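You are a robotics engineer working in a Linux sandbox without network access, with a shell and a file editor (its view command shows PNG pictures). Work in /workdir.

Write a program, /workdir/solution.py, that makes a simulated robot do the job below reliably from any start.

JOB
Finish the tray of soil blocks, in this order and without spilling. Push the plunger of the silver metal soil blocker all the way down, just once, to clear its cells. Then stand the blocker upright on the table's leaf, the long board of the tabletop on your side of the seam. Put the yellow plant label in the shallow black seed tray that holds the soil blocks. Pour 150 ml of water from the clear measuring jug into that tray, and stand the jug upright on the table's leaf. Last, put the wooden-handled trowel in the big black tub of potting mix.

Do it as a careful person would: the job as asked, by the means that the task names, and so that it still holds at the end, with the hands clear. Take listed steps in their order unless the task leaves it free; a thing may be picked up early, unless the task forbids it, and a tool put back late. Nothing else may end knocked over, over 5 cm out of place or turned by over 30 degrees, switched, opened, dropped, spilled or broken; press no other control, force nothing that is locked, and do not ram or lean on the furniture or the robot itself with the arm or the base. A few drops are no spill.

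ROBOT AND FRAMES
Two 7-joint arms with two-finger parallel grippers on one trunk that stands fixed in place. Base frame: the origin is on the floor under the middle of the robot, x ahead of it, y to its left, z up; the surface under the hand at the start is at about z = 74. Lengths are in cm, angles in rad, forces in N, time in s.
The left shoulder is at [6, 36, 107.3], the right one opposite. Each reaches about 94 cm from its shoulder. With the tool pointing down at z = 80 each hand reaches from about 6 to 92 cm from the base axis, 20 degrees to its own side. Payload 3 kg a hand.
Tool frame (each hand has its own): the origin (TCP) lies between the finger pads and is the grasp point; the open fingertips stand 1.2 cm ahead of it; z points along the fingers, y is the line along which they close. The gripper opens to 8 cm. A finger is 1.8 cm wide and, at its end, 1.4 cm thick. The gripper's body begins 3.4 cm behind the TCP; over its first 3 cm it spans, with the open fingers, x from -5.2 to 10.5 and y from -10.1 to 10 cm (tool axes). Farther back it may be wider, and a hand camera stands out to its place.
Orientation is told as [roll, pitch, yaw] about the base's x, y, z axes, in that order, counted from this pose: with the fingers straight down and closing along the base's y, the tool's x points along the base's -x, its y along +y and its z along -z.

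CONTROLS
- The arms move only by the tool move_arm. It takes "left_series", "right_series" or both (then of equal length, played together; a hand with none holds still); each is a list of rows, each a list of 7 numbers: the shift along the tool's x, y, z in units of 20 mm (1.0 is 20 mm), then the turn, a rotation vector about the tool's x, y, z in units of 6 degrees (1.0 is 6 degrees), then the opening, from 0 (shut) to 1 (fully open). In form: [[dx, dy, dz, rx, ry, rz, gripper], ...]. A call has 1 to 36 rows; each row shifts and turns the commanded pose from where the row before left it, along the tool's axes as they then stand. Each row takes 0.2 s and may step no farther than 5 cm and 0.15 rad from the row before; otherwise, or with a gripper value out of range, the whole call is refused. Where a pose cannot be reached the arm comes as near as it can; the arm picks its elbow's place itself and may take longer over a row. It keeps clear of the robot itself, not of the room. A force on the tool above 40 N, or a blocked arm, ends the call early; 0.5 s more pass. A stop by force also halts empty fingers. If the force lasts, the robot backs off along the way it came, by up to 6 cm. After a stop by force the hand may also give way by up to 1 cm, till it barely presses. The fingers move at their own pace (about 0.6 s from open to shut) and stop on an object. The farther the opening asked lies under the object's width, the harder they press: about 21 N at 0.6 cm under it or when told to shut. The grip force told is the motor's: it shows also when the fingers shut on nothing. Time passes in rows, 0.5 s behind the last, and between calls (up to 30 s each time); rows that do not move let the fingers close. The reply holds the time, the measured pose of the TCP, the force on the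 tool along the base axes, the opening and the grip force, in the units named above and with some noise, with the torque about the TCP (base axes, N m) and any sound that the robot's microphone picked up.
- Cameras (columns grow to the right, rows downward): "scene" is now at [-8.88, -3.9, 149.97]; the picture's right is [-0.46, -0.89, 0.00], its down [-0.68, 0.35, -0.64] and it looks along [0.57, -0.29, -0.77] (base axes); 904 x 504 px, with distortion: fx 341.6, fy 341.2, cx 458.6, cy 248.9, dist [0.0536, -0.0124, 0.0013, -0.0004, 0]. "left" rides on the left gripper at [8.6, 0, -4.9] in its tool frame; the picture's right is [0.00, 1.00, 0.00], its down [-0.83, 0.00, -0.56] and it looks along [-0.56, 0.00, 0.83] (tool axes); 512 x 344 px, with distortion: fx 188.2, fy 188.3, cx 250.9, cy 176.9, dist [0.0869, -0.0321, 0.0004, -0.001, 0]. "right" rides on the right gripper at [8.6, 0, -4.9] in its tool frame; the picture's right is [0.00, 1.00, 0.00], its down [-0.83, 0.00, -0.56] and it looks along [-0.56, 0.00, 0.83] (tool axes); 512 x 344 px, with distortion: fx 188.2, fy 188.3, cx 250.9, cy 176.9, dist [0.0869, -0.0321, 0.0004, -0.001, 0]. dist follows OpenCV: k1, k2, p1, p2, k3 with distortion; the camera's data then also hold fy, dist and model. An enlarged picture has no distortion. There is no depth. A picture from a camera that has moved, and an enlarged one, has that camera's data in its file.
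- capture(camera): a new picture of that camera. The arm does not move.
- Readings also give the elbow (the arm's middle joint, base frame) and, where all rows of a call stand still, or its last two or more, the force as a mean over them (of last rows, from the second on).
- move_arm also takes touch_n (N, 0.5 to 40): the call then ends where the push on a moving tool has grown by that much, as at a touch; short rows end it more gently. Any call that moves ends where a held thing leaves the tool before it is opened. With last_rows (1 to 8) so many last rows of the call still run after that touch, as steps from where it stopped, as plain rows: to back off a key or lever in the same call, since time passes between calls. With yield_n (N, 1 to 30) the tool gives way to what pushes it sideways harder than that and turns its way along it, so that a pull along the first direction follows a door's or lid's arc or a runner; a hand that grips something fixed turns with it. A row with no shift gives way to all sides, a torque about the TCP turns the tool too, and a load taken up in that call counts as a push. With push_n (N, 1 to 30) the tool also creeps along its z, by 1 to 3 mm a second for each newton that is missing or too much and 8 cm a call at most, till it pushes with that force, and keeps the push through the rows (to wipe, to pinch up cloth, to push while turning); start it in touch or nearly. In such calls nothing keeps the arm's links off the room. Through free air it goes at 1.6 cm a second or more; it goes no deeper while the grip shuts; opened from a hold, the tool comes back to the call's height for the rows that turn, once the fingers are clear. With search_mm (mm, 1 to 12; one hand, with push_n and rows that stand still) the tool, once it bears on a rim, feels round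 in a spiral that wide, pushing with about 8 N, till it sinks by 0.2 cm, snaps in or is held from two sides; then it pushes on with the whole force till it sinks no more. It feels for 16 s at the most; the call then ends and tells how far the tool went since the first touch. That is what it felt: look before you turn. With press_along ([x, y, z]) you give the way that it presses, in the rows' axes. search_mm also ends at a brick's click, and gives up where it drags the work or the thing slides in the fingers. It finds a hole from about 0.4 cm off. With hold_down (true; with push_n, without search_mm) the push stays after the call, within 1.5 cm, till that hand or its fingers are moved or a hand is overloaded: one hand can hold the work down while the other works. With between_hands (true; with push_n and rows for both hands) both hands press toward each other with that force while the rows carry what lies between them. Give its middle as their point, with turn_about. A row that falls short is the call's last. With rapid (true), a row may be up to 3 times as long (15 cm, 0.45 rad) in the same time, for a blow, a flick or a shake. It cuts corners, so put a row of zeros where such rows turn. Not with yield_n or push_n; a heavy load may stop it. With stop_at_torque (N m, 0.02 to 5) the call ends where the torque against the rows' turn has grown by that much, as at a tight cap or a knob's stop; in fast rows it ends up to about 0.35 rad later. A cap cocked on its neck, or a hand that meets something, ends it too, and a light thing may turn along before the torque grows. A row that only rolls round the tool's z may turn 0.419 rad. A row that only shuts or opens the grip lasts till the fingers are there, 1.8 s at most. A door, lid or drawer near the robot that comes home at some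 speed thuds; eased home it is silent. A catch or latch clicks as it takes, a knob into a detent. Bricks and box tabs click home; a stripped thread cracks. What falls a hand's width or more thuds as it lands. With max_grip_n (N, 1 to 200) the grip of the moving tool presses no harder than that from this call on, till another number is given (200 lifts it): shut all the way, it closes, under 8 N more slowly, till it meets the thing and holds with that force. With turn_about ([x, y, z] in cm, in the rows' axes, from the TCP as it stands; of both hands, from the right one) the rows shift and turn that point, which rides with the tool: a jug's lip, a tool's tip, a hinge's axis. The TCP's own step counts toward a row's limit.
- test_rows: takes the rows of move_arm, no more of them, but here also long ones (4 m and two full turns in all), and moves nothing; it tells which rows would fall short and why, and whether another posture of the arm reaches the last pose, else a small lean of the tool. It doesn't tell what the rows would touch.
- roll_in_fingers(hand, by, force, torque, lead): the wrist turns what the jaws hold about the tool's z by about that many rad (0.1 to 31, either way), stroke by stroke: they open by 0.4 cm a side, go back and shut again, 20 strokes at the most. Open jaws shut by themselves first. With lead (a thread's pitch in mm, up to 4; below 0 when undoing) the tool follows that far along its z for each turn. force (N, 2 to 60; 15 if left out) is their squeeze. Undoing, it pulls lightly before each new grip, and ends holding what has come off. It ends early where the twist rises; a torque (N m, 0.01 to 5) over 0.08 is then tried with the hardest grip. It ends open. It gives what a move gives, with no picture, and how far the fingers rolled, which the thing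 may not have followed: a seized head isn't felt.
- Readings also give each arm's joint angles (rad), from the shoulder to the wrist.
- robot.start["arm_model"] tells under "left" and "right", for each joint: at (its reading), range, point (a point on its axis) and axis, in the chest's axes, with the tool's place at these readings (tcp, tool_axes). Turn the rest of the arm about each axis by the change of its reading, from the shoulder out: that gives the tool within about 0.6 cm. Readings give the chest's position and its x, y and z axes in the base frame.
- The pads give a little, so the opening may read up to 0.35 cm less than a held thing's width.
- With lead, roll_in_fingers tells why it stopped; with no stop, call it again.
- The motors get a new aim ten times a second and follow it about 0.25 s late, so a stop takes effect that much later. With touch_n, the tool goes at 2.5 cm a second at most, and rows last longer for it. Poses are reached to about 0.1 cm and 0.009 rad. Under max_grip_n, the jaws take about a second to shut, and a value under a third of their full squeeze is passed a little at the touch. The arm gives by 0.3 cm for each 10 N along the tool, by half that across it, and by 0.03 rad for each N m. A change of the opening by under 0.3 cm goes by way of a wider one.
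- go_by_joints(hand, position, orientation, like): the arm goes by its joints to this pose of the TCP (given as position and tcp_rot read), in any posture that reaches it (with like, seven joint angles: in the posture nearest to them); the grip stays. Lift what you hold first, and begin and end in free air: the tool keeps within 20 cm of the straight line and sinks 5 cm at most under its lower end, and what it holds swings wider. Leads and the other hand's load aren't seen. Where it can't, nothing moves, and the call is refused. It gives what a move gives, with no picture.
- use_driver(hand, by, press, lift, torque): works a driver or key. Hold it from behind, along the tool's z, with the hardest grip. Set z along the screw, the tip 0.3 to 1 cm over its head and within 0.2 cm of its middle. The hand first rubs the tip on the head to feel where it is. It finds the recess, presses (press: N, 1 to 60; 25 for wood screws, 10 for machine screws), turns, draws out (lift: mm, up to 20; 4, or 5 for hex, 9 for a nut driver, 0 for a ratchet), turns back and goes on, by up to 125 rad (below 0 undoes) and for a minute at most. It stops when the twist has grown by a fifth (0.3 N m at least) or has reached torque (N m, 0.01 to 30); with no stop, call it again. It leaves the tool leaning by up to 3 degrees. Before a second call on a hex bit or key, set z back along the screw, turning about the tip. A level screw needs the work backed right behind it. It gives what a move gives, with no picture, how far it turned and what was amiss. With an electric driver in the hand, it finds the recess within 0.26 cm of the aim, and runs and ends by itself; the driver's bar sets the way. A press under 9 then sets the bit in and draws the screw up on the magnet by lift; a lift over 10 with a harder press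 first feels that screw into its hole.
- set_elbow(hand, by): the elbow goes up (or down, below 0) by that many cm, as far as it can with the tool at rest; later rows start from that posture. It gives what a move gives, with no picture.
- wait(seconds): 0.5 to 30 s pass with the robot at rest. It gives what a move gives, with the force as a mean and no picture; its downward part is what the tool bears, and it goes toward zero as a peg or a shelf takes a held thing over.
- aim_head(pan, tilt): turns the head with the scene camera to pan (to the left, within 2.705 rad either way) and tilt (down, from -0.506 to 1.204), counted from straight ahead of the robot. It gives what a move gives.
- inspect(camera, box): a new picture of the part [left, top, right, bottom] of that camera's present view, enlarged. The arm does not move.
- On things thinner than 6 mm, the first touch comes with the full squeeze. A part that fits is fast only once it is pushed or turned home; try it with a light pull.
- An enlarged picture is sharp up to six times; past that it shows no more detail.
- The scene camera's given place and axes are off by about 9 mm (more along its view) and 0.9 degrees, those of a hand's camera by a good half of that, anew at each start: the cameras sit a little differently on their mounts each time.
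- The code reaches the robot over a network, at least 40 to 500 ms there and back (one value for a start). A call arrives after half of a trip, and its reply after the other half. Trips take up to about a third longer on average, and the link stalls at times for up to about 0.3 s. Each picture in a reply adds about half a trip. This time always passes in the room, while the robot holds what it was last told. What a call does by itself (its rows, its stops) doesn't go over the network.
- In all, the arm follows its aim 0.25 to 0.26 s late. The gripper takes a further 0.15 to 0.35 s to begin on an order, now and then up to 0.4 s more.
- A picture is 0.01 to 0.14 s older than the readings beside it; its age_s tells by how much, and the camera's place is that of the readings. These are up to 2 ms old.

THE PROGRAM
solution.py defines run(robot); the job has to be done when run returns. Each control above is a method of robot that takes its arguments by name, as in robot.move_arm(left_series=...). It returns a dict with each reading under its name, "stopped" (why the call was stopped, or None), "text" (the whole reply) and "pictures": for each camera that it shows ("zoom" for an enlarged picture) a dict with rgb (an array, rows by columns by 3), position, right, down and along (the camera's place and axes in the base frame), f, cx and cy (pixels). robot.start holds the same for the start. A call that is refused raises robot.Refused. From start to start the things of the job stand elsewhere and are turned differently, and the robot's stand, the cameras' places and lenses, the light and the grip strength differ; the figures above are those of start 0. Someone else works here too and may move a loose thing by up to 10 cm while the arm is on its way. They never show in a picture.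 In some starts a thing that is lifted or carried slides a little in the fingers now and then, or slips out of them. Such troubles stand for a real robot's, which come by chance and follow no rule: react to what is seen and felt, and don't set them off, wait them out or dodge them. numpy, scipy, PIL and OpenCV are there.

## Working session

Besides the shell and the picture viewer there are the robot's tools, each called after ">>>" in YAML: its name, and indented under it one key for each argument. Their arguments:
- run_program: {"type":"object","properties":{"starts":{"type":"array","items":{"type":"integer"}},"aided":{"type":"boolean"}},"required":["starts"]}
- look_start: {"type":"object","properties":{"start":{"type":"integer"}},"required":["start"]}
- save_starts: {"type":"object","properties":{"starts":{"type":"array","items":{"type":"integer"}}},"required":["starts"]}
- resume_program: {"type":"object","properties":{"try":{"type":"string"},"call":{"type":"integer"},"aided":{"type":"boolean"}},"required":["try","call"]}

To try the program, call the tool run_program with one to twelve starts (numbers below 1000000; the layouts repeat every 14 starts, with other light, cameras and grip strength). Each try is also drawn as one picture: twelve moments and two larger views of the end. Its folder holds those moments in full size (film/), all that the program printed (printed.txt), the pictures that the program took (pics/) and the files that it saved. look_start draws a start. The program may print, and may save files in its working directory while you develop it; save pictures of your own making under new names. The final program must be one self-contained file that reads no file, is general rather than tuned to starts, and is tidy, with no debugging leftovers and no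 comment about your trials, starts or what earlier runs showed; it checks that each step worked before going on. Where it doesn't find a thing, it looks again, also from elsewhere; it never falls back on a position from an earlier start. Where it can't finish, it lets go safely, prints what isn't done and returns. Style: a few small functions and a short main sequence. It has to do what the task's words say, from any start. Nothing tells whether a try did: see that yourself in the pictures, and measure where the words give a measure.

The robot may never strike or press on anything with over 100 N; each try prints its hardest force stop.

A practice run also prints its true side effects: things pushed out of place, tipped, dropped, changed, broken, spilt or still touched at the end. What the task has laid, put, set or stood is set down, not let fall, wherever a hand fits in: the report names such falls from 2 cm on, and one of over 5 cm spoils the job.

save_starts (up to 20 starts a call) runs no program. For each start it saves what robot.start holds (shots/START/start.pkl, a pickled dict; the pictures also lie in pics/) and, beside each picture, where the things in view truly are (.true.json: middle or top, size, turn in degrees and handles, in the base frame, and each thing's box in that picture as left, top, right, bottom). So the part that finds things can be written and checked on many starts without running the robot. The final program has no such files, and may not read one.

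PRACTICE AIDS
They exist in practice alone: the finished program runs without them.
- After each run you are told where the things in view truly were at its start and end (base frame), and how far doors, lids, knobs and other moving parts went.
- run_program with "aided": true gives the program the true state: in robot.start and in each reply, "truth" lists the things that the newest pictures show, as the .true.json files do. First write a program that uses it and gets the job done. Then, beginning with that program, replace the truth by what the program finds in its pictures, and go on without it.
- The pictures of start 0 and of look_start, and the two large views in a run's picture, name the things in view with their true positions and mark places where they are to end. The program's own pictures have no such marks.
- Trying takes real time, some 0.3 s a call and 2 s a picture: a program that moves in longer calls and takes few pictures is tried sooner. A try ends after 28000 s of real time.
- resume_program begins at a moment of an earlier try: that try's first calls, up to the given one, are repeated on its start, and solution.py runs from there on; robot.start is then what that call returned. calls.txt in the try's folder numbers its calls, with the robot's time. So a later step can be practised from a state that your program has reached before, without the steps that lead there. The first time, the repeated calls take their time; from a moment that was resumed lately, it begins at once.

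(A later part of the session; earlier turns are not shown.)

```bash
cd /workdir; ./sp 030_start142 "STEP stand" "STEP lay_l|no arm" 230 | grep -v "would fall" | tail -n +8 | head -30
```

```text
CHOSE blocker clr 5.0 32 left turn 0.00 lean 0.00 [ 74.35  11.62 108.5    0.     0.    -0.02] [41.53 74.33 98.    0.    0.   -0.01] r [72 72 72 72 52 52 52] tw [1.1 -0.0] 0.1s
  #30 move l 76.3 [74.36 11.69 108.42] [0.00 -0.00 -0.01] [-0.1 -0.6 -0.8] gap 4.83 0.1 q [0.3 0.6 0.0 1.2 -0.0 1.4 0.3] 
  #31 move l 84.4 [74.36 11.65 100.18] [0.00 -0.00 -0.01] [-0.2 0.1 -0.8] gap 4.83 0.0 q [0.3 0.6 0.0 1.3 -0.0 1.2 0.3] 
  #32 move l 89.0 [74.37 11.61 98.15] [0.00 -0.00 -0.01] [-0.4 0.0 -0.3] gap 4.83 0.1 q [0.3 0.6 0.0 1.4 -0.0 1.1 0.3] 
FIT check_unmoved/lower_onto blocker [74.35 11.71 74.   -0.02] q 0.43 err [ 0.05  0.01 -0.16] 0.1s
  #34 move l 91.8 [74.38 11.63 98.15] [0.00 -0.00 -0.01] [0.06 0.45 0.1] gap 0.57 43.2 q [0.3 0.6 0.0 1.4 -0.0 1.1 0.3] 
  #35 move l 94.0 [74.48 11.66 101.48] [0.0 0.0 -0.02] [-0.3 -0.1 -6.9] gap 0.57 44.7 q [0.3 0.6 0.0 1.3 -0.0 1.2 0.3] 
      TRUE soil blocker [74.8 11.6 86.1] 179.0 2
  #36 move l 96.1 [74.25 11.54 109.06] [0.0 0.00 -0.02] [0.7 0.9 -7.6] gap 0.6 43.6 q [0.3 0.6 0.0 1.2 -0.0 1.4 0.3] 
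      TRUE soil blocker [74.7 11.5 93.7] 179.0 2
CHOSE blocker clr 5.0 8 left turn 0.00 lean 0.00 [ 41.53  74.33 109.     0.     0.    -0.01] [41.53 74.33 98.    0.    0.   -0.01] r [52 52 52] tw [-0.0 -0.0] 0.0s
  #38 move l 104.5 [57.14 63.71 108.94] [0.0 0.00 -0.01] [0.9 0.0 -6.1] gap 0.6 44.5 q [-0.2 0.1 -0.3 1.9 0.0 1.1 -0.5] 
      TRUE soil blocker [57.7 63.6 93.6] 179.0 2
  #39 move l 108.8 [41.71 74.56 103.91] [0.0 0.00 -0.01] [-0.4 0.8 -5.6] gap 0.6 44.0 q [-0.4 -0.0 -0.4 2.2 -0.0 1.0 -0.8] 
      TRUE soil blocker [42.4 74.5 88.6] 179.0 3
  #40 move l 111.2 [41.78 74.55 102.49] [0.0 0.0 -0.01] [0.0 -0.7 0.0] gap 0.67 0.1 q [-0.4 -0.0 -0.4 2.2 -0.0 0.9 -0.8] stopped in row 8 (left hand): the force on the tool changed by as much as was asked; the commanded pose now l
      TRUE soil blocker [42.4 76.2 82.9] -177.0 5
  #41 move l 113.4 [41.77 74.52 102.21] [0.0 0.00 -0.01] [-0.06 -0.01 -0.07] gap 4.84 0.0 q [-0.4 -0.0 -0.4 2.2 -0.0 0.9 -0.8] 
      TRUE soil blocker [42.4 75.4 82.7] -177.0 0
  #42 move l 115.4 [41.78 74.58 106.0] [0.0 0.00 -0.01] [-0.2 0.2 -0.8] gap 4.84 0.0 q [-0.4 -0.1 -0.4 2.2 -0.0 1.0 -0.8] 
  #43 move l 117.0 [41.8 74.49 112.39] [0.0 0.00 -0.01] [0.8 -0.6 -1.0] gap 4.84 0.1 q [-0.4 -0.1 -0.4 2.0 -0.0 1.2 -0.8] 
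FIT see/put blocker [42.11 75.25 74.    0.06] q 0.42 err [-0.29 -0.15  0.5 ] 0.5s
STEP lay_label
```

```bash
cd /workdir; wc dev/main.py; sed -n 1,420p dev/main.py
```

```text
  797  4144 32880 dev/main.py
"""Finish the tray of soil blocks.

Things are found by fitting their wire outlines to the edges in a picture, roughly with the
head camera and then closely with a hand camera. A place is (x, y, z, yaw) and a tool pose is
(x, y, z, roll, pitch, yaw), both in the base frame, in cm and rad.
"""
from contextlib import suppress
from dataclasses import dataclass
from itertools import product
from typing import Callable

import cv2
import numpy as np
from scipy.spatial.transform import Rotation

TABLE = 74.0  # height of the tabletop
TRAVEL = 110.0  # height at which a hand clears everything on the table
NEAREST = 31.0  # least distance from its shoulder at which a hand can point straight down
TRIES = 10
QUARTER = np.pi / 2
WATER_ML = 150
NEWTONS_PER_ML = 0.00981
LIP_HEIGHTS = {27: 22, 45: 15, 55: 10, 70: 10}  # of the jug over the table, by tilt in degrees


class Trouble(Exception):
    """A step went wrong and may be tried again."""


class OutOfReach(Trouble):
    """No hand has a way to make a move."""


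# Geometry

def heading(angle):
    return np.array([np.cos(angle), np.sin(angle)])


def turned(points, yaw):
    flat = (points[..., 0] + 1j * points[..., 1]) * np.exp(1j * yaw)
    return np.stack(np.broadcast_arrays(flat.real, flat.imag, points[..., 2]), -1)


def beside(place, x, y, z=0, turn=0):
    """The place at an offset from another, in that one's own axes."""
    return place + np.r_[x * heading(place[3]) + y * heading(place[3] + QUARTER), z, turn]


def tool_pose(place, roll=0, pitch=0):
    return np.r_[place[:3], roll, pitch, place[3]]


def at_height(pose, z):
    return np.r_[pose[:2], z, pose[3:]]


def raised(pose, by):
    return at_height(pose, pose[2] + by)


def axes(pose):
    return Rotation.from_euler("xyz", pose[3:]).as_matrix() * [-1, 1, -1]


def shifted(pose, x, y, z):
    """The tool pose moved along its own axes."""
    return pose + np.r_[axes(pose) @ [x, y, z], 0, 0, 0]


def apart(pose, other):
    """Distance between two tool poses, counting 15 cm for a turn of one radian."""
    turn = Rotation.from_matrix(axes(pose).T @ axes(other)).magnitude()
    return np.linalg.norm(pose[:3] - other[:3]) + 15 * turn


def wire(spacing, *lines):
    """Short strokes along the given polylines and along their mirror images in y.

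    A corner is (x, y, z) on an edge, or (x, y, z, radius, radius in y) on the axis of a round part.
    """
    strokes = []
    for corners in lines:
        line = np.array([(*corner, 0, 0)[:5] for corner in corners])
        run = np.r_[0, np.cumsum(np.linalg.norm(np.diff(line[:, :3], axis=0), axis=1))]
        count = max(1, round(run[-1] / spacing))
        ends = (np.arange(count)[:, None] + [0.4, 0.6]) * run[-1] / count
        strokes.extend(np.stack([np.interp(ends, run, column) for column in line.T], -1))
    return strokes + [stroke * [1, -1, 1, -1, -1] for stroke in strokes]


def bulge(strokes, eye):
    """Offsets from the axis of a round part to its edge, as seen from a point."""
    along = np.diff(strokes[..., :3], axis=1)
    across = np.cross(strokes[..., :3] - eye, along / np.linalg.norm(along, axis=-1, keepdims=True))
    sine = np.linalg.norm(across * strokes[..., [3, 4, 3]], axis=-1) / (across ** 2).sum(-1)
    return across * (np.sign(strokes[..., 3]) * np.tan(np.arcsin(np.minimum(sine, 0.9))))[..., None]


def half_box(length, width, z, bevel=0):
    x, y = length / 2, width / 2
    return [(-x, 0, z), (-x, y - bevel, z), (bevel - x, y, z), (x - bevel, y, z), (x, y - bevel, z), (x, 0, z)]


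def half_ring(radius, z, end=np.pi):
    return [(*radius * heading(angle), z) for angle in np.linspace(0, end, 40)]


# The things: their shapes, where to search for them and how to hold them

@dataclass(eq=False)
class Thing:
    name: str
    shades: Callable  # of red, green and blue, in which its edges show
    step: float  # spacing of the coarsest search grid
    least: float  # agreement with a picture from which it counts as seen
    strokes: list

    def half_size(self):
        return np.abs(self.strokes).max((0, 1))[:2]

    def outline(self, places, eye=None):
        """The ends of its strokes at each of the places; round parts are drawn as the eye sees them."""
        strokes, places = np.array(self.strokes), np.reshape(places, (-1, 1, 1, 4))
        ends = np.repeat(strokes[None, ..., :3], len(places), 0)
        if eye is not None:
            rounded = strokes[:, 0, 3] != 0
            ends[:, rounded] += bulge(strokes[rounded], turned(eye - places[..., :3], -places[..., 3]))
        return turned(ends, places[..., 3]) + places[..., :3]


def shades(grey=0, blue=0, yellow=0, orange=0, black=0):
    return lambda r, g, b: [
        grey * (0.4 * r + 0.4 * g + 0.2 * b), blue * b, yellow * (2 * g - r - b),
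        orange * (0.3 * r + 1.2 * g - 1.5 * b), black * 4000 / (r + 20)]


LEAF = Thing("leaf", shades(grey=0.15, orange=0.8), 3, 0.25, wire(5, half_box(34.7, 148.5, 0)))
TRAY = Thing("tray", shades(black=1), 3, 0.3, wire(
    1.5, half_box(54.3, 27.4, 6.2, 1.4), half_box(50.5, 23.5, 0.3)[:2]) + wire(3, half_box(52.2, 25.3, 6.3, 1)))
TUB = Thing("tub", shades(grey=1), 3, 0.15, wire(
    5, half_box(66.7, 50.7, 15), half_box(63, 47, 15.3), half_box(52.6, 38.2, 7)))
BLOCKER = Thing("blocker", shades(blue=0.3), 1.5, 0.24, wire(
    1.5, half_box(20.5, 5.3, 10.2), half_box(20.6, 2.5, 17.9), half_box(7, 0.6, 25.9)))
LABEL = Thing("label", shades(yellow=0.3), 1.5, 0.35, wire(0.8, [(-5, 0, 0.2), (-5, 0.9, 0.2), (3.4, 0.9, 0.2), (5, 0, 0.2)]))
JUG = Thing("jug", shades(grey=1, orange=1), 1.5, 0.29, wire(
    1.5, half_ring(5, 0.1), half_ring(5.2, 4.9), [(0, 0, 1, 5.4, 5.4), (0, 0, 11, 6, 6)]) + wire(
    0.9, half_ring(6, 14.6, 2.4) + [(-7, 0.9, 14.6), (-7.3, 0, 14.6)],
    [(x, 0, z, 0.6, 1.1) for x, z in [(6.4, 13.3), (7.7, 13.5), (9, 13), (9.65, 11.3), (9.65, 9.5), (9.4, 3)]]))
TROWEL = Thing("trowel", shades(grey=0.5, orange=0.3), 1.5, 0.2, wire(
    1.2, [(-15.2, 0, 1.7), (-14, 1.5, 1.7), (-12, 1.7, 1.7), (-2.9, 1, 1.5)], [(-2.9, 0.4, 1.6), (2.8, 0.4, 1.6)],
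    [(0.1, 3.1, 0.9), (7, 3.1, 0.45), (10, 2.5, 0.4), (13, 1.5, 0.6), (15.2, 0, 0.6)]) + wire(
    0.4, [(0.1, 0.4, 2), (0.1, 2, 1.6), (0.1, 3.1, 0.9)], [(-2.9, 0.4, 1.8), (-2.9, 1, 1.8)],
    [(-4.55, 0, 2.8), (-4.55, 0.8, 2.5)]))
FINGERS = Thing("fingers", shades(grey=1), 0.3, 0.2, wire(
    0.25, [(0.9, 4, 0.9), (0.9, 5.48, 0.9), (0.9, 5.48, -0.45), (0.9, 6.68, -2.2)],
    [(0.9, 5, 0.9), (0.9, 5, -0.6), (-0.9, 5, -0.6), (-0.9, 4.2, -0.6)]))

# For each thing: what it is searched next to, the middles of the areas there, and their span.
AREAS = {
    LEAF: ("robot", [(40, 0)], (20, 60, 0, 0.4)),
    TRAY: (LEAF, [(43, 0)], (12, 60, 0, 0.4)),
    TUB: (TRAY, [(0, -45), (0, 45)], (12, 15, 0, 0.4)),
    BLOCKER: (TRAY, [(-5, 0)], (18, 12, 0, QUARTER)),
    **{thing: (LEAF, [(0, 0)], (21, 78, 0, np.pi)) for thing in (LABEL, JUG, TROWEL)},
}


@dataclass(eq=False)
class Grip:
    thing: Thing
    along: float  # where the fingers close, on the thing's own x
    height: float
    width: float  # of what is then between the fingers
    lift: float  # how high over the table it is carried
    turn: float
    lean: float = 0
    opening: float = 0.6

    def pose(self, place, up=0):
        """The tool pose that holds the thing at a place, or that far above it."""
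        return tool_pose(beside(place, self.along, 0, self.height + up, self.turn), pitch=self.lean)

    def place(self, pose):
        """Where the thing is when it is held at a tool pose."""
        return beside(np.r_[pose[:3], pose[5] - self.turn], -self.along, 0, -self.height)


BY_STEM = [Grip(BLOCKER, 0, 24, 0.6, 11, turn) for turn in (0, np.pi)]
BY_EDGES = [Grip(LABEL, -2.5 * np.cos(turn), 0.2, 1.7, 18, turn) for turn in (0, np.pi)]
BY_EDGES_ASLANT = [Grip(LABEL, 0, 0.4, 1.7, 0, turn + skew, 0.6, 0.75) for turn in (0, np.pi) for skew in (-0.6, 0, 0.6)]
BY_HANDLE = [Grip(JUG, 8, 11.4, 4.85, 4.5, turn, opening=1) for turn in (-QUARTER, QUARTER)]
BY_NECK = [Grip(TROWEL, -1.4, 0.3, 0.85, 22, turn, lean) for turn in (0, np.pi) for lean in (0, 0.25, 0.5)]


# Finding a thing in a picture

def project(picture, points):
    """The pixel of each point, as column + 1j * row."""
    frame = np.float32([picture["right"], picture["down"], picture["along"]])
    x, y, depth = np.moveaxis(np.float32(points - picture["position"]) @ frame.T, -1, 0)
    ray = (x + 1j * y) / np.maximum(depth, 0.1)
    k1, k2 = np.float32(picture["dist"][:2])
    square = np.minimum(abs(ray) ** 2, 3)
    return picture["f"] * (1 + k1 * square + k2 * square ** 2) * ray + complex(picture["cx"], picture["cy"])


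def sample(image, pixels):
    return cv2.remap(image, np.float32(pixels.real), np.float32(pixels.imag), cv2.INTER_LINEAR)


def edge_field(picture, shades):
    """Cosine and sine of twice the edge direction at each pixel, fading where there is no edge."""
    field, energy = 0, 4
    for shade in shades(*np.moveaxis(np.float32(picture["rgb"]), -1, 0)):
        dy, dx = np.gradient(cv2.GaussianBlur(shade, (0, 0), 1))
        field = field + np.dstack([dy * dy - dx * dx, -2 * dx * dy])
        energy = energy + dx * dx + dy * dy
    return field / energy[..., None]


def agreement(thing, picture, field, places):
    """How well the outline follows the edges; strokes across its main direction weigh more."""
    pixels = project(picture, thing.outline(places, picture["position"]))
    doubled = 2 * np.angle(pixels[..., 1] - pixels[..., 0])
    wanted = np.stack([np.cos(doubled), np.sin(doubled)], -1)
    weights = wanted - wanted.mean(1, keepdims=True) / 2
    return (sample(field, pixels.mean(-1)) * weights).sum((1, 2)) / (wanted * weights).sum((1, 2))


def fit(thing, picture, middles, span):
    """The thing's best place within span of the middles, coarse to fine, and its agreement."""
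    field = edge_field(picture, thing.shades)
    steps = thing.step * np.array([1, 1, 1, 1.5 / thing.half_size().max()])
    counts = np.ceil(span / steps)
    grid = np.array(list(product(*(np.arange(-count, count + 1) for count in counts))))
    best = np.reshape(middles, (-1, 4))
    for keep in (1000, 200, 40, 10, 4, 1):
        places = np.unique((best[:, None] + grid * steps).reshape(-1, 4).round(5), axis=0)
        distance = np.linalg.norm(np.median(places[:, :3], 0) - picture["position"])
        blur = max(1, 0.35 * steps[0] * picture["f"] / distance)
        ridges = cv2.GaussianBlur(field, (0, 0), blur) - cv2.GaussianBlur(field, (0, 0), max(8, 4 * blur)) / 2
        batches = np.array_split(places, len(places) // 1000 + 1)
        scores = np.concatenate([agreement(thing, picture, ridges, batch) for batch in batches])
        ranked = places[np.argsort(-scores)[:30 * keep]]
        _, best_in_cell = np.unique(ranked // (2.1 * steps), axis=0, return_index=True)
        best, steps, grid = ranked[np.sort(best_in_cell)[:keep]], steps / 2, grid[abs(grid).max(1) <= 1]
    in_view = sample(np.ones_like(field), project(picture, thing.outline(best)).mean(-1)).mean()
    return best[0], scores.max() / max(in_view, 0.4)


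# Moving a hand

class Hand:
    def __init__(self, robot, side, sign):
        self.robot, self.side = robot, side
        self.shoulder = np.array([6, 36 * sign])
        self.rest = np.array([48, 52 * sign, 120, 0, 0, 0.0])
        self.easy_yaw = -sign * QUARTER / 2  # from the arm's bearing, with the last joint at mid range
        self.posture = robot.start[side + "_joint angles"]
        self.opening, self.camera_error = 1, np.zeros(3)
        self.grip = self.source = None  # while it holds a thing: how, and at which pose it took it
        self.read(robot.start)

    def read(self, reply):
        self.pose = np.r_[reply[self.side + "_position"], reply[self.side + "_tcp_rot"]]
        self.gap, self.weight = reply[self.side + "_finger_gap"], -reply[self.side + "_contact_force"][2]
        return reply

    def polar(self, pose):
        """A pose as radius and bearing from the shoulder, z, roll, pitch and wrist twist."""
        x, y = pose[:2] - self.shoulder
        bearing = np.arctan2(y, x)
        twist = (pose[5] - bearing - self.easy_yaw + np.pi) % (2 * np.pi) - np.pi
        return np.r_[np.hypot(x, y), bearing, pose[2:5], twist]

    def strain(self, pose):
        """A cost that rises steeply toward the limits of the arm's reach and twist."""
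        wrist = pose[:2] - 21 * axes(pose)[:2, 2]
        stretch = (np.linalg.norm(wrist - self.shoulder) - 53) / 21
        return stretch ** 8 + (self.polar(pose)[5] / 2.1) ** 8 + 2 * pose[4]

    def rows(self, poses, step, turn):
        """Rows that swing round the shoulder through the poses."""
        rows, last = [], self.pose
        for goal in poses:
            start, end = self.polar(last), self.polar(goal)
            out, swing, up, roll, pitch, twist = end - start
            length = np.linalg.norm([out, swing * max(start[0], end[0]), up])
            count = int(max(length / step, np.linalg.norm([roll, pitch, twist + swing]) / turn)) + 1
            for radius, bearing, z, roll, pitch, twist in np.linspace(start, end, count + 1)[1:]:
                pose = np.r_[self.shoulder + radius * heading(bearing), z, roll, pitch, twist + bearing + self.easy_yaw]
                spin = Rotation.from_matrix(axes(last).T @ axes(pose)).as_rotvec(degrees=True)
                rows.append(np.r_[(pose - last)[:3] @ axes(last) / 2, spin / 6, self.opening].tolist())
                last = pose
        return rows

    def play(self, rows, **options):
        """Run the rows; returns why they were stopped, if they were."""
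        for first in range(0, len(rows), 36):
            reply = self.read(self.robot.move_arm(**{self.side + "_series": rows[first:first + 36]}, **options))
            if reply["stopped"]:
                return reply["stopped"]
        return None

    def follow(self, poses, step, turn, **options):
        """Go through the poses, and start anew if the held thing has only shifted in the fingers."""
        for _ in range(TRIES):
            stopped = self.play(self.rows(poses, step, turn), **options)
            if self.lost_hold() or "left the tool" not in str(stopped):
                break
        return stopped

    def move(self, *poses, pace=1.0):
        pace = min(pace, 0.5) if self.grip else pace
        stopped = self.follow(poses, 3.5 * pace, 0.13 * pace)
        if self.lost_hold():
            raise Trouble(f"the {self.grip.thing.name} slipped out")
        if stopped or apart(self.pose, poses[-1]) > 4:
            raise Trouble(stopped or "the arm fell short")

    def touch(self, lowest):
        """Go down slowly until something is felt, or to the lowest height."""
        self.follow([at_height(self.pose, lowest)], max(0.12, (self.pose[2] - lowest) / 35), 0.1, touch_n=3)

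    def way_to(self, pose):
        """Poses that lead to one: straight if it is near, else over everything on the table."""
        if apart(self.pose, pose) < 5:
            return [pose]
        return [at_height(end, max(end[2], TRAVEL)) for end in (self.pose, pose)] + [pose]

    def reaches(self, route):
        rows = self.rows(self.way_to(route[0]) + route[1:], 22, 1)
        with suppress(self.robot.Refused):
            return "would fall short" not in self.robot.test_rows(**{self.side + "_series": rows})["text"]
        return False

    def park(self):
        """Go to the resting pose, and there into the arm's usual posture."""
        if apart(self.pose, self.rest) > 2:
            stopped = self.follow(self.way_to(self.rest), 3.5, 0.13)
            if stopped:
                raise Trouble(stopped)
            self.read(self.robot.go_by_joints(
                hand=self.side, position=self.rest[:3].tolist(), orientation=[0, 0, 0], like=self.posture))

    def jaws(self, opening):
        self.opening = opening
        self.play([[0] * 6 + [opening]] * 4)

    def shut_on(self, grip):
        self.jaws(0)
        if abs(self.gap - grip.width) > 0.4:
            self.grip = None
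            self.jaws(grip.opening)
            raise Trouble(f"the fingers missed the {grip.thing.name}")

    def lost_hold(self):
        return self.grip and self.gap < 0.25 and self.weight < 3

    def load(self, seconds):
        return -self.read(self.robot.wait(seconds=seconds))[self.side + "_mean force"][2]

    def look(self):
        picture = self.robot.capture(camera=self.side)["pictures"][self.side]
        return dict(picture, position=picture["position"] - axes(self.pose) @ self.camera_error)

    def calibrate(self):
        """Learn how far the camera sits off its mount from where it sees the open fingers."""
        picture = self.look()
        picture["position"] -= self.pose[:3]
        for key in ("position", "right", "down", "along"):
            picture[key] = picture[key] @ axes(self.pose)
        offset, score = fit(FINGERS, picture, np.zeros(4), (1.8, 1.8, 1.8, 0))
        if score > FINGERS.least:
            self.camera_error += offset[:3]


# Keeping track of the things

class Job:
    def __init__(self, robot):
        self.robot = robot
        self.hands = [Hand(robot, "left", 1), Hand(robot, "right", -1)]
        self.places = {"robot": np.array([0, 0, TABLE, 0])}
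        self.missing = set(AREAS)
        self.failed_grips = []
        self.plunger_pushed = self.poured = False
        self.full_weight = None  # of the jug

    def other(self, hand):
        return self.hands[hand is self.hands[0]]


def withdraw(job):
    for hand in job.hands:
        hand.park()


def travel(job, hand, pose):
    job.other(hand).park()
    hand.move(*hand.way_to(pose))


def views(job):
    """Pictures of the table from one viewpoint after another."""
    withdraw(job)
    for pan in (0.2, -0.2, 0.6):
        job.robot.aim_head(pan=pan, tilt=0.85)
        yield job.robot.capture(camera="scene")["pictures"]["scene"]
    for hand, share in product(job.hands, (1, 0.4)):
        travel(job, hand, np.array([52, share * hand.rest[1], 115, 0, 0.4, 0]))
        yield hand.look()


def where(job, wanted):
    """The thing's place. If it is not known, the table is searched for all that is missing."""
    pictures = views(job)
    while wanted in job.missing:
        picture = next(pictures, None)
```

```bash
cd /workdir; sed -n '421,900p' dev/main.py
```

```text
        if picture is None:
            raise Trouble(f"the {wanted.name} was not found")
        for thing, (base, offsets, span) in AREAS.items():
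            if thing in job.missing and base not in job.missing:
                middles = [beside(job.places[base], *offset) for offset in offsets]
                place, score = fit(thing, picture, middles + [job.places.get(thing, middles[0])], span)
                if score > thing.least:
                    job.places[thing] = place
                    job.missing.remove(thing)
    return job.places[wanted]


def find_afresh(job, thing):
    job.missing.add(thing)
    return where(job, thing)


def see(job, hand, thing):
    """Find the thing near its known place with a hand's camera."""
    place, score = fit(thing, hand.look(), job.places[thing], (12, 12, 0, AREAS[thing][2][3]))
    if score < thing.least:
        job.missing.add(thing)
        raise Trouble(f"the {thing.name} is not where it was")
    job.places[thing] = place


def look_into(job, container):
    place = where(job, container)
    hand = min(job.hands, key=lambda hand: np.linalg.norm(place[:2] - hand.shoulder))
    travel(job, hand, tool_pose(beside(place, -28, 0, TRAVEL - TABLE)))
    see(job, hand, container)


def check_unmoved(job, hand, thing):
    if fit(thing, hand.look(), job.places[thing], (1, 1, 0, 0))[1] < 0.8 * thing.least:
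        raise Trouble(f"the {thing.name} is no longer under the fingers")


def lies_within(job, thing, target):
    place = where(job, target)
    points = turned(thing.outline(where(job, thing))[0] - place[:3], -place[3])
    return all(abs(points).max((0, 1))[:2] < target.half_size())


# Picking and placing

def crowding(points, pose):
    """A cost for points within 5 cm of the gripper's body; endless if the wrist would meet one."""
    points = (points - pose[:3]) @ axes(pose)
    if np.linalg.norm(points - [0, 0, -25.5], axis=1).min() < 10:
        return np.inf
    outside = abs(points - [2.65, 0, -16.7]) - [7.85, 10.1, 13.3]
    return max(0, 5 - outside.max(1).min()) ** 2 / 2


def choose(job, plans):
    """Of the (hand, grip, route) plans in reach, the one with the least strain and most room."""
    thing = plans[0][1].thing
    others = np.concatenate([other.outline(place).reshape(-1, 3) for other, place in job.places.items()
                             if other not in (thing, LEAF, "robot")])

    def cost(plan):
        hand, grip, route = plan
        length = sum(map(apart, [hand.pose] + route, route))
        room = np.linalg.norm(others[:, :2] - grip.place(route[-1])[:2], axis=1).min()
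        awkwardness = sum(hand.strain(pose) + crowding(others, pose) for pose in route)
        return length / 50 + 100 / (1 + room) + awkwardness + 3 * job.failed_grips.count((hand, grip)) ** 2

    for plan in sorted(plans, key=cost)[:40]:
        if cost(plan) < np.inf and plan[0].reaches(plan[2]):
            return plan
    raise OutOfReach(f"no arm can make the move with the {thing.name}")


def best_route(job, hand, routes):
    return choose(job, [(hand, hand.grip, route) for route in routes])[2]


def approach(job, grips, onward):
    """Bring a hand over a thing, looking again until it is right above it; returns the plan."""
    thing, looking = grips[0].thing, None
    for _ in range(6):
        place = where(job, thing)
        hand, grip, (above, *route) = choose(job, [
            (hand, grip, [grip.pose(place, 10.5), grip.pose(place), *rest])
            for hand, grip in product(job.hands, grips) for rest in onward(grip, place)])
        there = hand is looking and apart(hand.pose, above) < 3
        hand.opening = grip.opening
        travel(job, hand, above)
        if there:
            return hand, grip, route
        see(job, hand, thing)
        looking = hand
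    raise Trouble(f"the hand did not come to rest over the {thing.name}")


def lower_onto(job, hand, grip, pose):
    hand.touch(pose[2] + 2)
    hand.touch(pose[2])
    if hand.pose[2] > pose[2] + 1.8:
        raise Trouble(f"the hand met something above the {grip.thing.name}")
    check_unmoved(job, hand, grip.thing)


def ways_up(job, grip, place):
    """Routes that lift the thing, first drawing it out if it lies under the tub's rim."""
    tub, exits = where(job, TUB), [place]
    under = turned(grip.thing.outline(place) - tub[:3], -tub[3])[..., 0].max() + TUB.half_size()[0] + 3.5
    if grip.thing is not LABEL and 0 < under < 20:
        exits = [place + beside(tub, -under, aside) - tub for aside in (-10, 0, 10, 20)]
    return [[grip.pose(clear, 3.5), grip.pose(clear, grip.lift)] for clear in exits]


def ways_down(job, grip, target, offsets):
    """Routes that lower the thing at one of the offsets from the target."""
    poses = [grip.pose(beside(where(job, target), *offset)) for offset in offsets]
    return [[at_height(pose, TABLE + grip.height + grip.lift), raised(pose, min(6, grip.lift)), pose]
            for pose in poses]


def pick(job, grips, ways_on):
    """Lift a thing with a hand and grip that can go on along one of the given ways."""
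    hand, grip, (pose, low, high, *_) = approach(job, grips, lambda grip, place: [
        up + rest for up, rest in product(ways_up(job, grip, place), ways_on(job, grip))])
    job.failed_grips.append((hand, grip))
    lower_onto(job, hand, grip, pose)
    hand.shut_on(grip)
    job.failed_grips.clear()
    hand.grip, hand.source = grip, pose
    hand.move(raised(pose, 3.5), pace=0.15)
    hand.move(low, high)
    return hand


def release(job, hand, height):
    """Lift the opened fingers off; if the thing hangs on, they open fully and come off sideways."""
    grip, hand.grip, pose = hand.grip, None, hand.pose
    job.places[grip.thing] = grip.place(at_height(pose, height))
    hand.jaws(grip.opening)
    for aside in (0, 0, 2.5, -2.5):
        free = shifted(pose, aside, 0, 0)
        hand.move(free, raised(free, 3.5), pace=0.25)
        if hand.weight < 3:
            return hand.move(raised(free, 10), pace=0.5)
        hand.move(free, pace=0.15)
        hand.jaws(1)
    hand.grip = grip
    raise Trouble(f"the {grip.thing.name} is caught on a finger")


def put(job, hand, target, ways):
    """Set the held thing down along one of the ways, and see that it stays on the target."""
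    thing = hand.grip.thing
    *route, pose = best_route(job, hand, ways(job, hand.grip))
    hand.move(*route)
    hand.touch(pose[2] - 4.5)
    if hand.pose[2] > route[-1][2] - 1.2:
        raise Trouble(f"something is in the way of the {thing.name}")
    release(job, hand, pose[2])
    see(job, hand, thing)
    if not lies_within(job, thing, target):
        raise Trouble(f"the {thing.name} did not stay where it was put")


def put_back(job):
    """Leave both hands empty: what is still held goes back to where it was taken."""
    for hand in job.hands:
        if hand.grip and not hand.lost_hold():
            with suppress(Trouble):
                travel(job, hand, raised(hand.source, 6))
            hand.touch(hand.source[2] - 2)
        if hand.grip:
            release(job, hand, hand.source[2])


# The soil blocker

def clear_blocker(job):
    if job.plunger_pushed:
        raise Trouble("the plunger may be pushed only once")
    find_afresh(job, BLOCKER)
    hand, _, (pose,) = approach(job, BY_STEM, lambda grip, place: [[]])
    hand.jaws(0)
    hand.touch(pose[2] + 1.5)
    top = hand.pose
    if not 2.4 < top[2] - pose[2] < 4.6:
        raise Trouble("the fingertips missed the plunger")
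    check_unmoved(job, hand, BLOCKER)
    job.plunger_pushed = True
    hand.play(hand.rows([raised(top, -5)], 0.5, 0.1))
    hand.play([[0] * 7] * 8, push_n=22)
    # The plates meet the tray before the plunger meets its stop; rocking the blocker frees the rest.
    if top[2] - hand.pose[2] < 6:
        for way in (1, -1):
            hand.play([[0, 0, 0, way / 6, 0, 0, 0]] * 14 + [[0] * 7] * 3, push_n=22, turn_about=[0, 2.7, 22])
    depth = top[2] - hand.pose[2]
    hand.move(at_height(hand.pose, top[2] + 3), pace=0.17)
    if not 4.3 < depth < 6:
        raise Trouble("the plunger did not go all the way down")


def ways_to_leaf_end(job, grip):
    return ways_down(job, grip, LEAF, product([-2], (-46, -41, 41, 46), [0], (0, np.pi)))


def stand_blocker(job):
    find_afresh(job, BLOCKER)
    if not lies_within(job, BLOCKER, LEAF):
        put(job, pick(job, BY_STEM, ways_to_leaf_end), LEAF, ways_to_leaf_end)


# The label

def slide_label_out(job):
    """Pinch the label with a leaning hand and slide it over the table, away from the robot."""
    hand, grip, (pose, goal) = approach(job, BY_EDGES_ASLANT, lambda grip, place: [
        [grip.pose(place + [12, aside, 0, 0])] for aside in (-8, 0, 8)])
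    lower_onto(job, hand, grip, pose)
    hand.jaws(0)
    hand.play(hand.rows([at_height(goal, hand.pose[2])], 0.6, 0.1), push_n=3, press_along=(-axes(pose)[2]).tolist())
    hand.jaws(grip.opening)
    hand.move(raised(goal, 10), pace=0.5)


def grip_deeper(job, hand):
    """The label comes off the table by the very fingertips; the other hand holds it for a better grip."""
    helper, grip = job.other(hand), hand.grip
    x, yaw = where(job, LEAF)[0] + 3, np.sign(helper.shoulder[1]) * QUARTER
    spots = [[np.array([x, y, TABLE + grip.lift, 0, -0.65, yaw])] for y in range(-40, 41, 5)]
    hand.move(*best_route(job, hand, spots))
    near, at_end = (shifted(hand.pose, -out, 0, 1.1) + [0, 0, 0, 0, 0, np.pi] for out in (12, 5.7))
    helper.opening = grip.opening
    try:
        helper.move(*helper.way_to(near))
        helper.move(at_end, pace=0.2)
        helper.shut_on(grip)
        hand.jaws(0.4)
        hand.move(shifted(hand.pose, 0, 0, 1.25), pace=0.1)
        hand.shut_on(grip)
    finally:
        helper.jaws(grip.opening)
        helper.move(near, pace=0.5)
        helper.park()


def ways_into_tray(job, grip):
    """Routes that bring the label in low over the near rim, with the hand's camera inside the tray."""
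    tray, steps = where(job, TRAY), [(-36, 14), (-30, 9), (-22, 8.8), (-19, 4.8), (-13, 4.5), (-13, 0.5)]
    return [[grip.pose(beside(tray, x, y, z, turn - grip.turn)) for x, z in steps]
            for y, turn in ((-3.5, -QUARTER), (4.5, QUARTER))]


def lay_label(job):
    place = find_afresh(job, LABEL)
    if min(np.linalg.norm(place[:2] - hand.shoulder) for hand in job.hands) < NEAREST:
        with suppress(Trouble):
            slide_label_out(job)
        find_afresh(job, LABEL)
    look_into(job, TRAY)
    if not lies_within(job, LABEL, TRAY):
        hand = pick(job, BY_EDGES, ways_into_tray)
        grip_deeper(job, hand)
        put(job, hand, TRAY, ways_into_tray)


# The water

def pouring_pose(grip, lip, degrees):
    """The tool pose that holds the jug tilted, with its lip at a place."""
    tilt = np.radians(degrees)
    back, up = 15 * heading(tilt) - 2.9 * heading(tilt + QUARTER)
    return tool_pose(beside(lip, back, 0, up, grip.turn), roll=-np.sign(grip.turn) * tilt)


def ways_to_pour(job, grip):
    """Routes that bring the jug in low over the tray's near rim and tip it over the empty end."""
    tray, side = where(job, TRAY), -np.sign(grip.turn)
    steps = [(-55, 18.8, 0), (-44, 24.5, 0)] + [(-16, z, degrees) for degrees, z in LIP_HEIGHTS.items()]
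    return [[pouring_pose(grip, beside(tray, x, -3 * side, z, turn * side), degrees) for x, z, degrees in steps]
            for turn in (0.55, 0.7)]


def still_to_pour(job, hand, seconds):
    return WATER_ML - (job.full_weight - hand.load(seconds)) / NEWTONS_PER_ML


def tip_out(job, hand, poses):
    """Tip the jug a little farther each time, until it has lost the weight of the water."""
    job.full_weight = job.full_weight or (hand.load(30) + hand.load(30)) / 2
    tilt, lacking = 45, still_to_pour(job, hand, 10)
    while lacking > 4 and tilt < max(LIP_HEIGHTS):
        tilt += np.clip(lacking / 30, 0.25, 3)
        hand.move(np.array([np.interp(tilt, list(LIP_HEIGHTS), values) for values in zip(*poses)]), pace=0.15)
        job.robot.wait(seconds=4)
        lacking = still_to_pour(job, hand, 5 if lacking > 100 else 25)


def pour(job, hand):
    route = best_route(job, hand, ways_to_pour(job, hand.grip))
    hand.move(*route[:3])
    see(job, hand, TRAY)
    route[2:] = best_route(job, hand, [way[2:] for way in ways_to_pour(job, hand.grip)])
    hand.move(*route[2:4], pace=0.4)
    try:
        tip_out(job, hand, route[2:])
    finally:
        hand.move(*route[3::-1], pace=0.4)
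    if still_to_pour(job, hand, 30) > 15:
        raise Trouble("too little water was poured")
    job.poured = True


def ways_to_leaf_middle(job, grip):
    return ways_down(job, grip, LEAF, product([-2], range(-16, 17, 8), [0], (-0.6, 0.6)))


def take_jug(job):
    """Lift the jug so that it tips clear of the tub; an awkward handle is first brought round."""
    grips = [BY_HANDLE[int(where(job, TUB)[1] > where(job, TRAY)[1])]]
    with suppress(OutOfReach):
        return pick(job, grips, ways_to_pour)
    put(job, pick(job, BY_HANDLE, ways_to_leaf_middle), LEAF, ways_to_leaf_middle)
    return pick(job, grips, ways_to_pour)


def water_tray(job):
    find_afresh(job, JUG)
    if not job.poured:
        hand = take_jug(job)
        pour(job, hand)
        put(job, hand, LEAF, ways_to_leaf_middle)
    elif not lies_within(job, JUG, LEAF):
        put(job, pick(job, BY_HANDLE, ways_to_leaf_middle), LEAF, ways_to_leaf_middle)


# The trowel

def ways_into_tub(job, grip):
    return ways_down(job, grip, TUB, product([-9], (-6, 0, 6), [8], (-0.5, 0, 0.5)))


def lay_trowel(job):
    find_afresh(job, TROWEL)
    look_into(job, TUB)
    if not lies_within(job, TROWEL, TUB):
        put(job, pick(job, BY_NECK, ways_into_tub), TUB, ways_into_tub)


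# The whole job

def get_ready(job):
    withdraw(job)
    for hand in job.hands:
        hand.calibrate()


def attempt(job, step):
    """Try a step several times, emptying the hands after each failure; True once it has worked."""
    for _ in range(TRIES):
        try:
            step(job)
            return True
        except (Trouble, job.robot.Refused) as trouble:
            print(f"{step.__name__}: {trouble}")
        with suppress(Trouble, job.robot.Refused):
            put_back(job)
    return False


def run(robot):
    job = Job(robot)
    steps = [get_ready, clear_blocker, stand_blocker, lay_label, water_tray, lay_trowel]
    while steps and attempt(job, steps[0]):
        steps.pop(0)
    if not attempt(job, withdraw):
        steps.append(withdraw)
    print("Not done: " + ", ".join(step.__name__ for step in steps) if steps else "All done.")
```

```bash
cd /workdir; ls runs | tail -30; cat mk; cat mke; cat sp; cat dev/sum.py; ls dev; cat dev/spy*.py | head -120
```

```text
020_start123
021_start126
021_start137
022_start127
022_start128
022_start129
022_start130
022_start131
022_start132
022_start133
022_start134
022_start135
022_start136
022_start138
022_start139
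023_start135
024_start135
025_start135
026_start135
027_start131
028_start128
028_start129
028_start131
028_start132
028_start135
028_start137
028_start141
028_start153
029_start142
030_start142
#!/bin/bash
cat dev/main.py dev/spy.py dev/hook.py > solution.py; python3 -c "import solution" && rm -rf __pycache__
#!/bin/bash
cat dev/main.py dev/spy.py dev/hook.py dev/$1.py > solution.py; python3 -c "import solution" && rm -rf __pycache__
#!/bin/bash
# sp run from to [width]
awk "/$2/,/$3/" runs/$1/spy.txt | sed -e 's/stops so far[^|]*//' -e 's/\(\.[0-9][0-9]\)[0-9]/\1/g' -e 's/, / /g' | grep -v "every row" | grep -v " wait " | cut -c1-${4:-150}
import sys,re,glob
for pat in sys.argv[1:]:
  for d in sorted(glob.glob('runs/'+pat)):
    L=open(d+'/spy.txt').read().split('\n'); clr={}
    for l in L:
        m=re.match(r'CHOSE (\w+) clr (\S+) \d+ (\w)\w+ turn \S+ lean (\S+)',l)
        if m: k=m[1][:3]+m[3]+(m[4][1:3] if float(m[4]) else ''); clr[k]=min(clr.get(k,99),float(m[2]))
    lack=[l.split()[1] for l in L if l.startswith('LACK')][-3:]
    pour=[re.sub(r'.*q ','',l) for l in L if 'see/pour' in l]
    print(d[5:],clr,lack,pour,'fail-tests',sum('would fall' in l for l in L))
    for l in L:
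        if 'leant' in l or l.startswith('TROUBLE') or 'thud' in l: print('    ',l[:200])
cal.pkl
cal.py
ch.py
data.py
e1.py
e10.py
e11.py
e12.py
e13.py
e14.py
e15.py
e2.py
e3.py
e4.py
e5.py
e6.py
e7.py
e8.py
e9.py
ed.py
fd.py
fi.py
fi2.py
fk.py
h1.py
hook.py
j1.py
j2.py
j3.py
j4.py
j5.py
k1.py
k2.py
k3.py
k4.py
lay.py
lib0.py
main.py
main_v1.py
main_v2.py
motion.py
ov.py
r1.py
r2.py
sl.py
sl2.py
spy.py
sum.py
t1.py
t2.py
t3.py
t4.py
t5.py
t6.py
t7.py
tools.py
vision.py
y1.py
y2.py

import pickle as _pk, time as _tm
class Spy:
    """dev only: logs calls, truth changes"""
    def __init__(s,robot):
        s._r=robot; s.start=robot.start; s.Refused=robot.Refused; s.T={}; s.log=[]; s.n=0; s.note(robot.start,'start',{})
    def out(s,*a): print(*a,file=open('spy.txt','a'))
    def note(s,r,name,kw):
        for t in r.get('truth') or []:
            if t['name']=='soil block' or (t['name']=='plant label' and t['centre'][0]>70 and t['centre'][1]>45): continue
            o=s.T.get(t['name']); s.T[t['name']]=t
            if o and 'centre' in t and 'yaw' in t and (np.linalg.norm(np.subtract(o['centre'],t['centre']))>.25 or abs(o['tilt']-t['tilt'])>1):
                s.out('      TRUE',t['name'],t['centre'],t['yaw'],t['tilt'])
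        if r.get('pictures'):
            s.log.append((s.n,name,kw,{k:{a:b for a,b in p.items() if a!='rgb'} for k,p in r['pictures'].items()},dict(s.T),{k:v for k,v in r.items() if k.endswith(('position','tcp_rot'))}))
            _pk.dump(s.log,open('log.pkl','wb'))
    def __getattr__(s,name):
        f=getattr(s._r,name)
        def call(**kw):
            r=f(**kw); s.n+=1
            if name in('move_arm','wait','go_by_joints'):
                h=s.h='left' if 'left_series' in kw else 'right' if 'right_series' in kw else kw.get('hand') or s.h
                extra=[l for l in r['text'].split('\n') if not l.startswith(('time_s','left_','right_','chest','head','left joints','right joints'))]
                s.out('  #%d'%s.n,name[:4],h[0],r['time_s'],r[h+'_position'],r[h+'_tcp_rot'],r.get(h+'_mean force') or r[h+'_contact_force'],'gap',r[h+'_finger_gap'],r[h+'_gripper_force'],'q',[round(v,1) for v in r[h+'_joint angles']],' | '.join(extra)[:130])
            elif name=='test_rows': s.out('  #%d'%s.n,r['text'][:200])
            s.note(r,name,kw)
            return r
        return call
```

```bash
cd /workdir; ls runs/030_start142 runs/030_start142/film; cat dev/hook.py; grep -l "thud" runs/*/spy.txt; grep -h "slipped out" runs/*/printed.txt | sort | uniq -c; grep "slipped out" runs/*/printed.txt
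```

```text
runs/030_start142:
calls.txt
film
film.png
fits.pkl
log.pkl
pics
printed.txt
solution.py
spy.txt

runs/030_start142/film:
00_0s.png
01_31s.png
02_65s.png
03_92s.png
04_124s.png
05_156s.png
06_202s.png
07_253s.png
08_358s.png
09_490s.png
10_610s.png
11_738s.png

np.set_printoptions(precision=2,suppress=True,linewidth=200)
_run,_fit,_choose,_attempt,_stp=run,fit,choose,attempt,still_to_pour
_N={'leaf':'table leaf','tray':'seed tray','tub':'mixing tub','blocker':'soil blocker','label':'plant label','jug':'measuring jug','trowel':'garden trowel'}
def _true(n):
    t=SPY.T.get(_N.get(n))
    if not t: return None
    c=np.array((t.get('centre') or t['top'])[:2]); y=np.radians(t['yaw'])
    if n=='jug': c=c-1.7*heading(y)
    if n=='leaf': c=c+[2.25,-2]
    if n=='trowel': y+=np.pi/2
    return np.r_[c,74,y]
FITS=[]
def fit(thing,picture,middles,span):
    import sys
    t0=_tm.process_time(); p,s=_fit(thing,picture,middles,span); t=_true(thing.name); per=2*np.pi if thing.name in('jug','trowel') else np.pi
    e=None if t is None else np.r_[p[:2]-t[:2],np.degrees((p[3]-t[3]+per/2)%per-per/2)]
    who=sys._getframe(1).f_code.co_name+'/'+sys._getframe(2).f_code.co_name
    SPY.out('FIT',who,thing.name,p,'q %.2f'%s,'err',e,'%.1fs'%(_tm.process_time()-t0))
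    FITS.append(dict(who=who,name=thing.name,place=p,score=s,true=t,err=e,pic={k:v for k,v in picture.items() if k!='rgb'},idx=len(SPY.log)-2,middles=middles,span=span)); _pk.dump(FITS,open('fits.pkl','wb'))
    return p,s
def choose(job,plans):
    thing=plans[0][1].thing
    t0=_tm.process_time(); h,g,r=_choose(job,plans)
    O=np.concatenate([o.outline(p).reshape(-1,3) for o,p in job.places.items() if o not in (thing,LEAF,'robot')])
    SPY.out('CHOSE',thing.name,'clr %.1f'%(5-np.sqrt(2*max(crowding(O,p) for p in r))),len(plans),h.side,'turn %.2f lean %.2f'%(g.turn,g.lean),r[0],r[-1],'r',[int(h.polar(p)[0]) for p in r],'tw',[round(float(h.polar(p)[5]),1) for p in (r[0],r[-1])],'%.1fs'%(_tm.process_time()-t0))
    return h,g,r
def attempt(job,step):
    SPY.out('STEP',step.__name__)
    def s(job):
        try: step(job)
        except Exception as e: SPY.out('TROUBLE',repr(e)); raise
    s.__name__=step.__name__
    return _attempt(job,s)
def still_to_pour(job,hand,sec):
    v=_stp(job,hand,sec); SPY.out('LACK %.1f tilt %.1f full %.3f'%(v,np.degrees(hand.pose[3]),job.full_weight)); return v
def run(robot):
    global SPY
    SPY=Spy(robot); _run(SPY)
runs/017_start119/spy.txt
runs/017_start120/spy.txt
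runs/017_start122/spy.txt
runs/017_start125/spy.txt
runs/030_start142/spy.txt
      8 lay_label: the label slipped out
      2 lay_trowel: the trowel slipped out
      3 water_tray: the jug slipped out
runs/017_start119/printed.txt:lay_label: the label slipped out
runs/017_start119/printed.txt:lay_label: the label slipped out
runs/017_start119/printed.txt:lay_label: the label slipped out
runs/017_start120/printed.txt:lay_label: the label slipped out
runs/017_start120/printed.txt:lay_label: the label slipped out
runs/017_start121/printed.txt:water_tray: the jug slipped out
runs/017_start122/printed.txt:lay_label: the label slipped out
runs/017_start125/printed.txt:lay_label: the label slipped out
runs/019_start119/printed.txt:lay_trowel: the trowel slipped out
runs/022_start132/printed.txt:water_tray: the jug slipped out
runs/022_start138/printed.txt:lay_label: the label slipped out
runs/022_start139/printed.txt:lay_trowel: the trowel slipped out
runs/030_start142/printed.txt:water_tray: the jug slipped out
```

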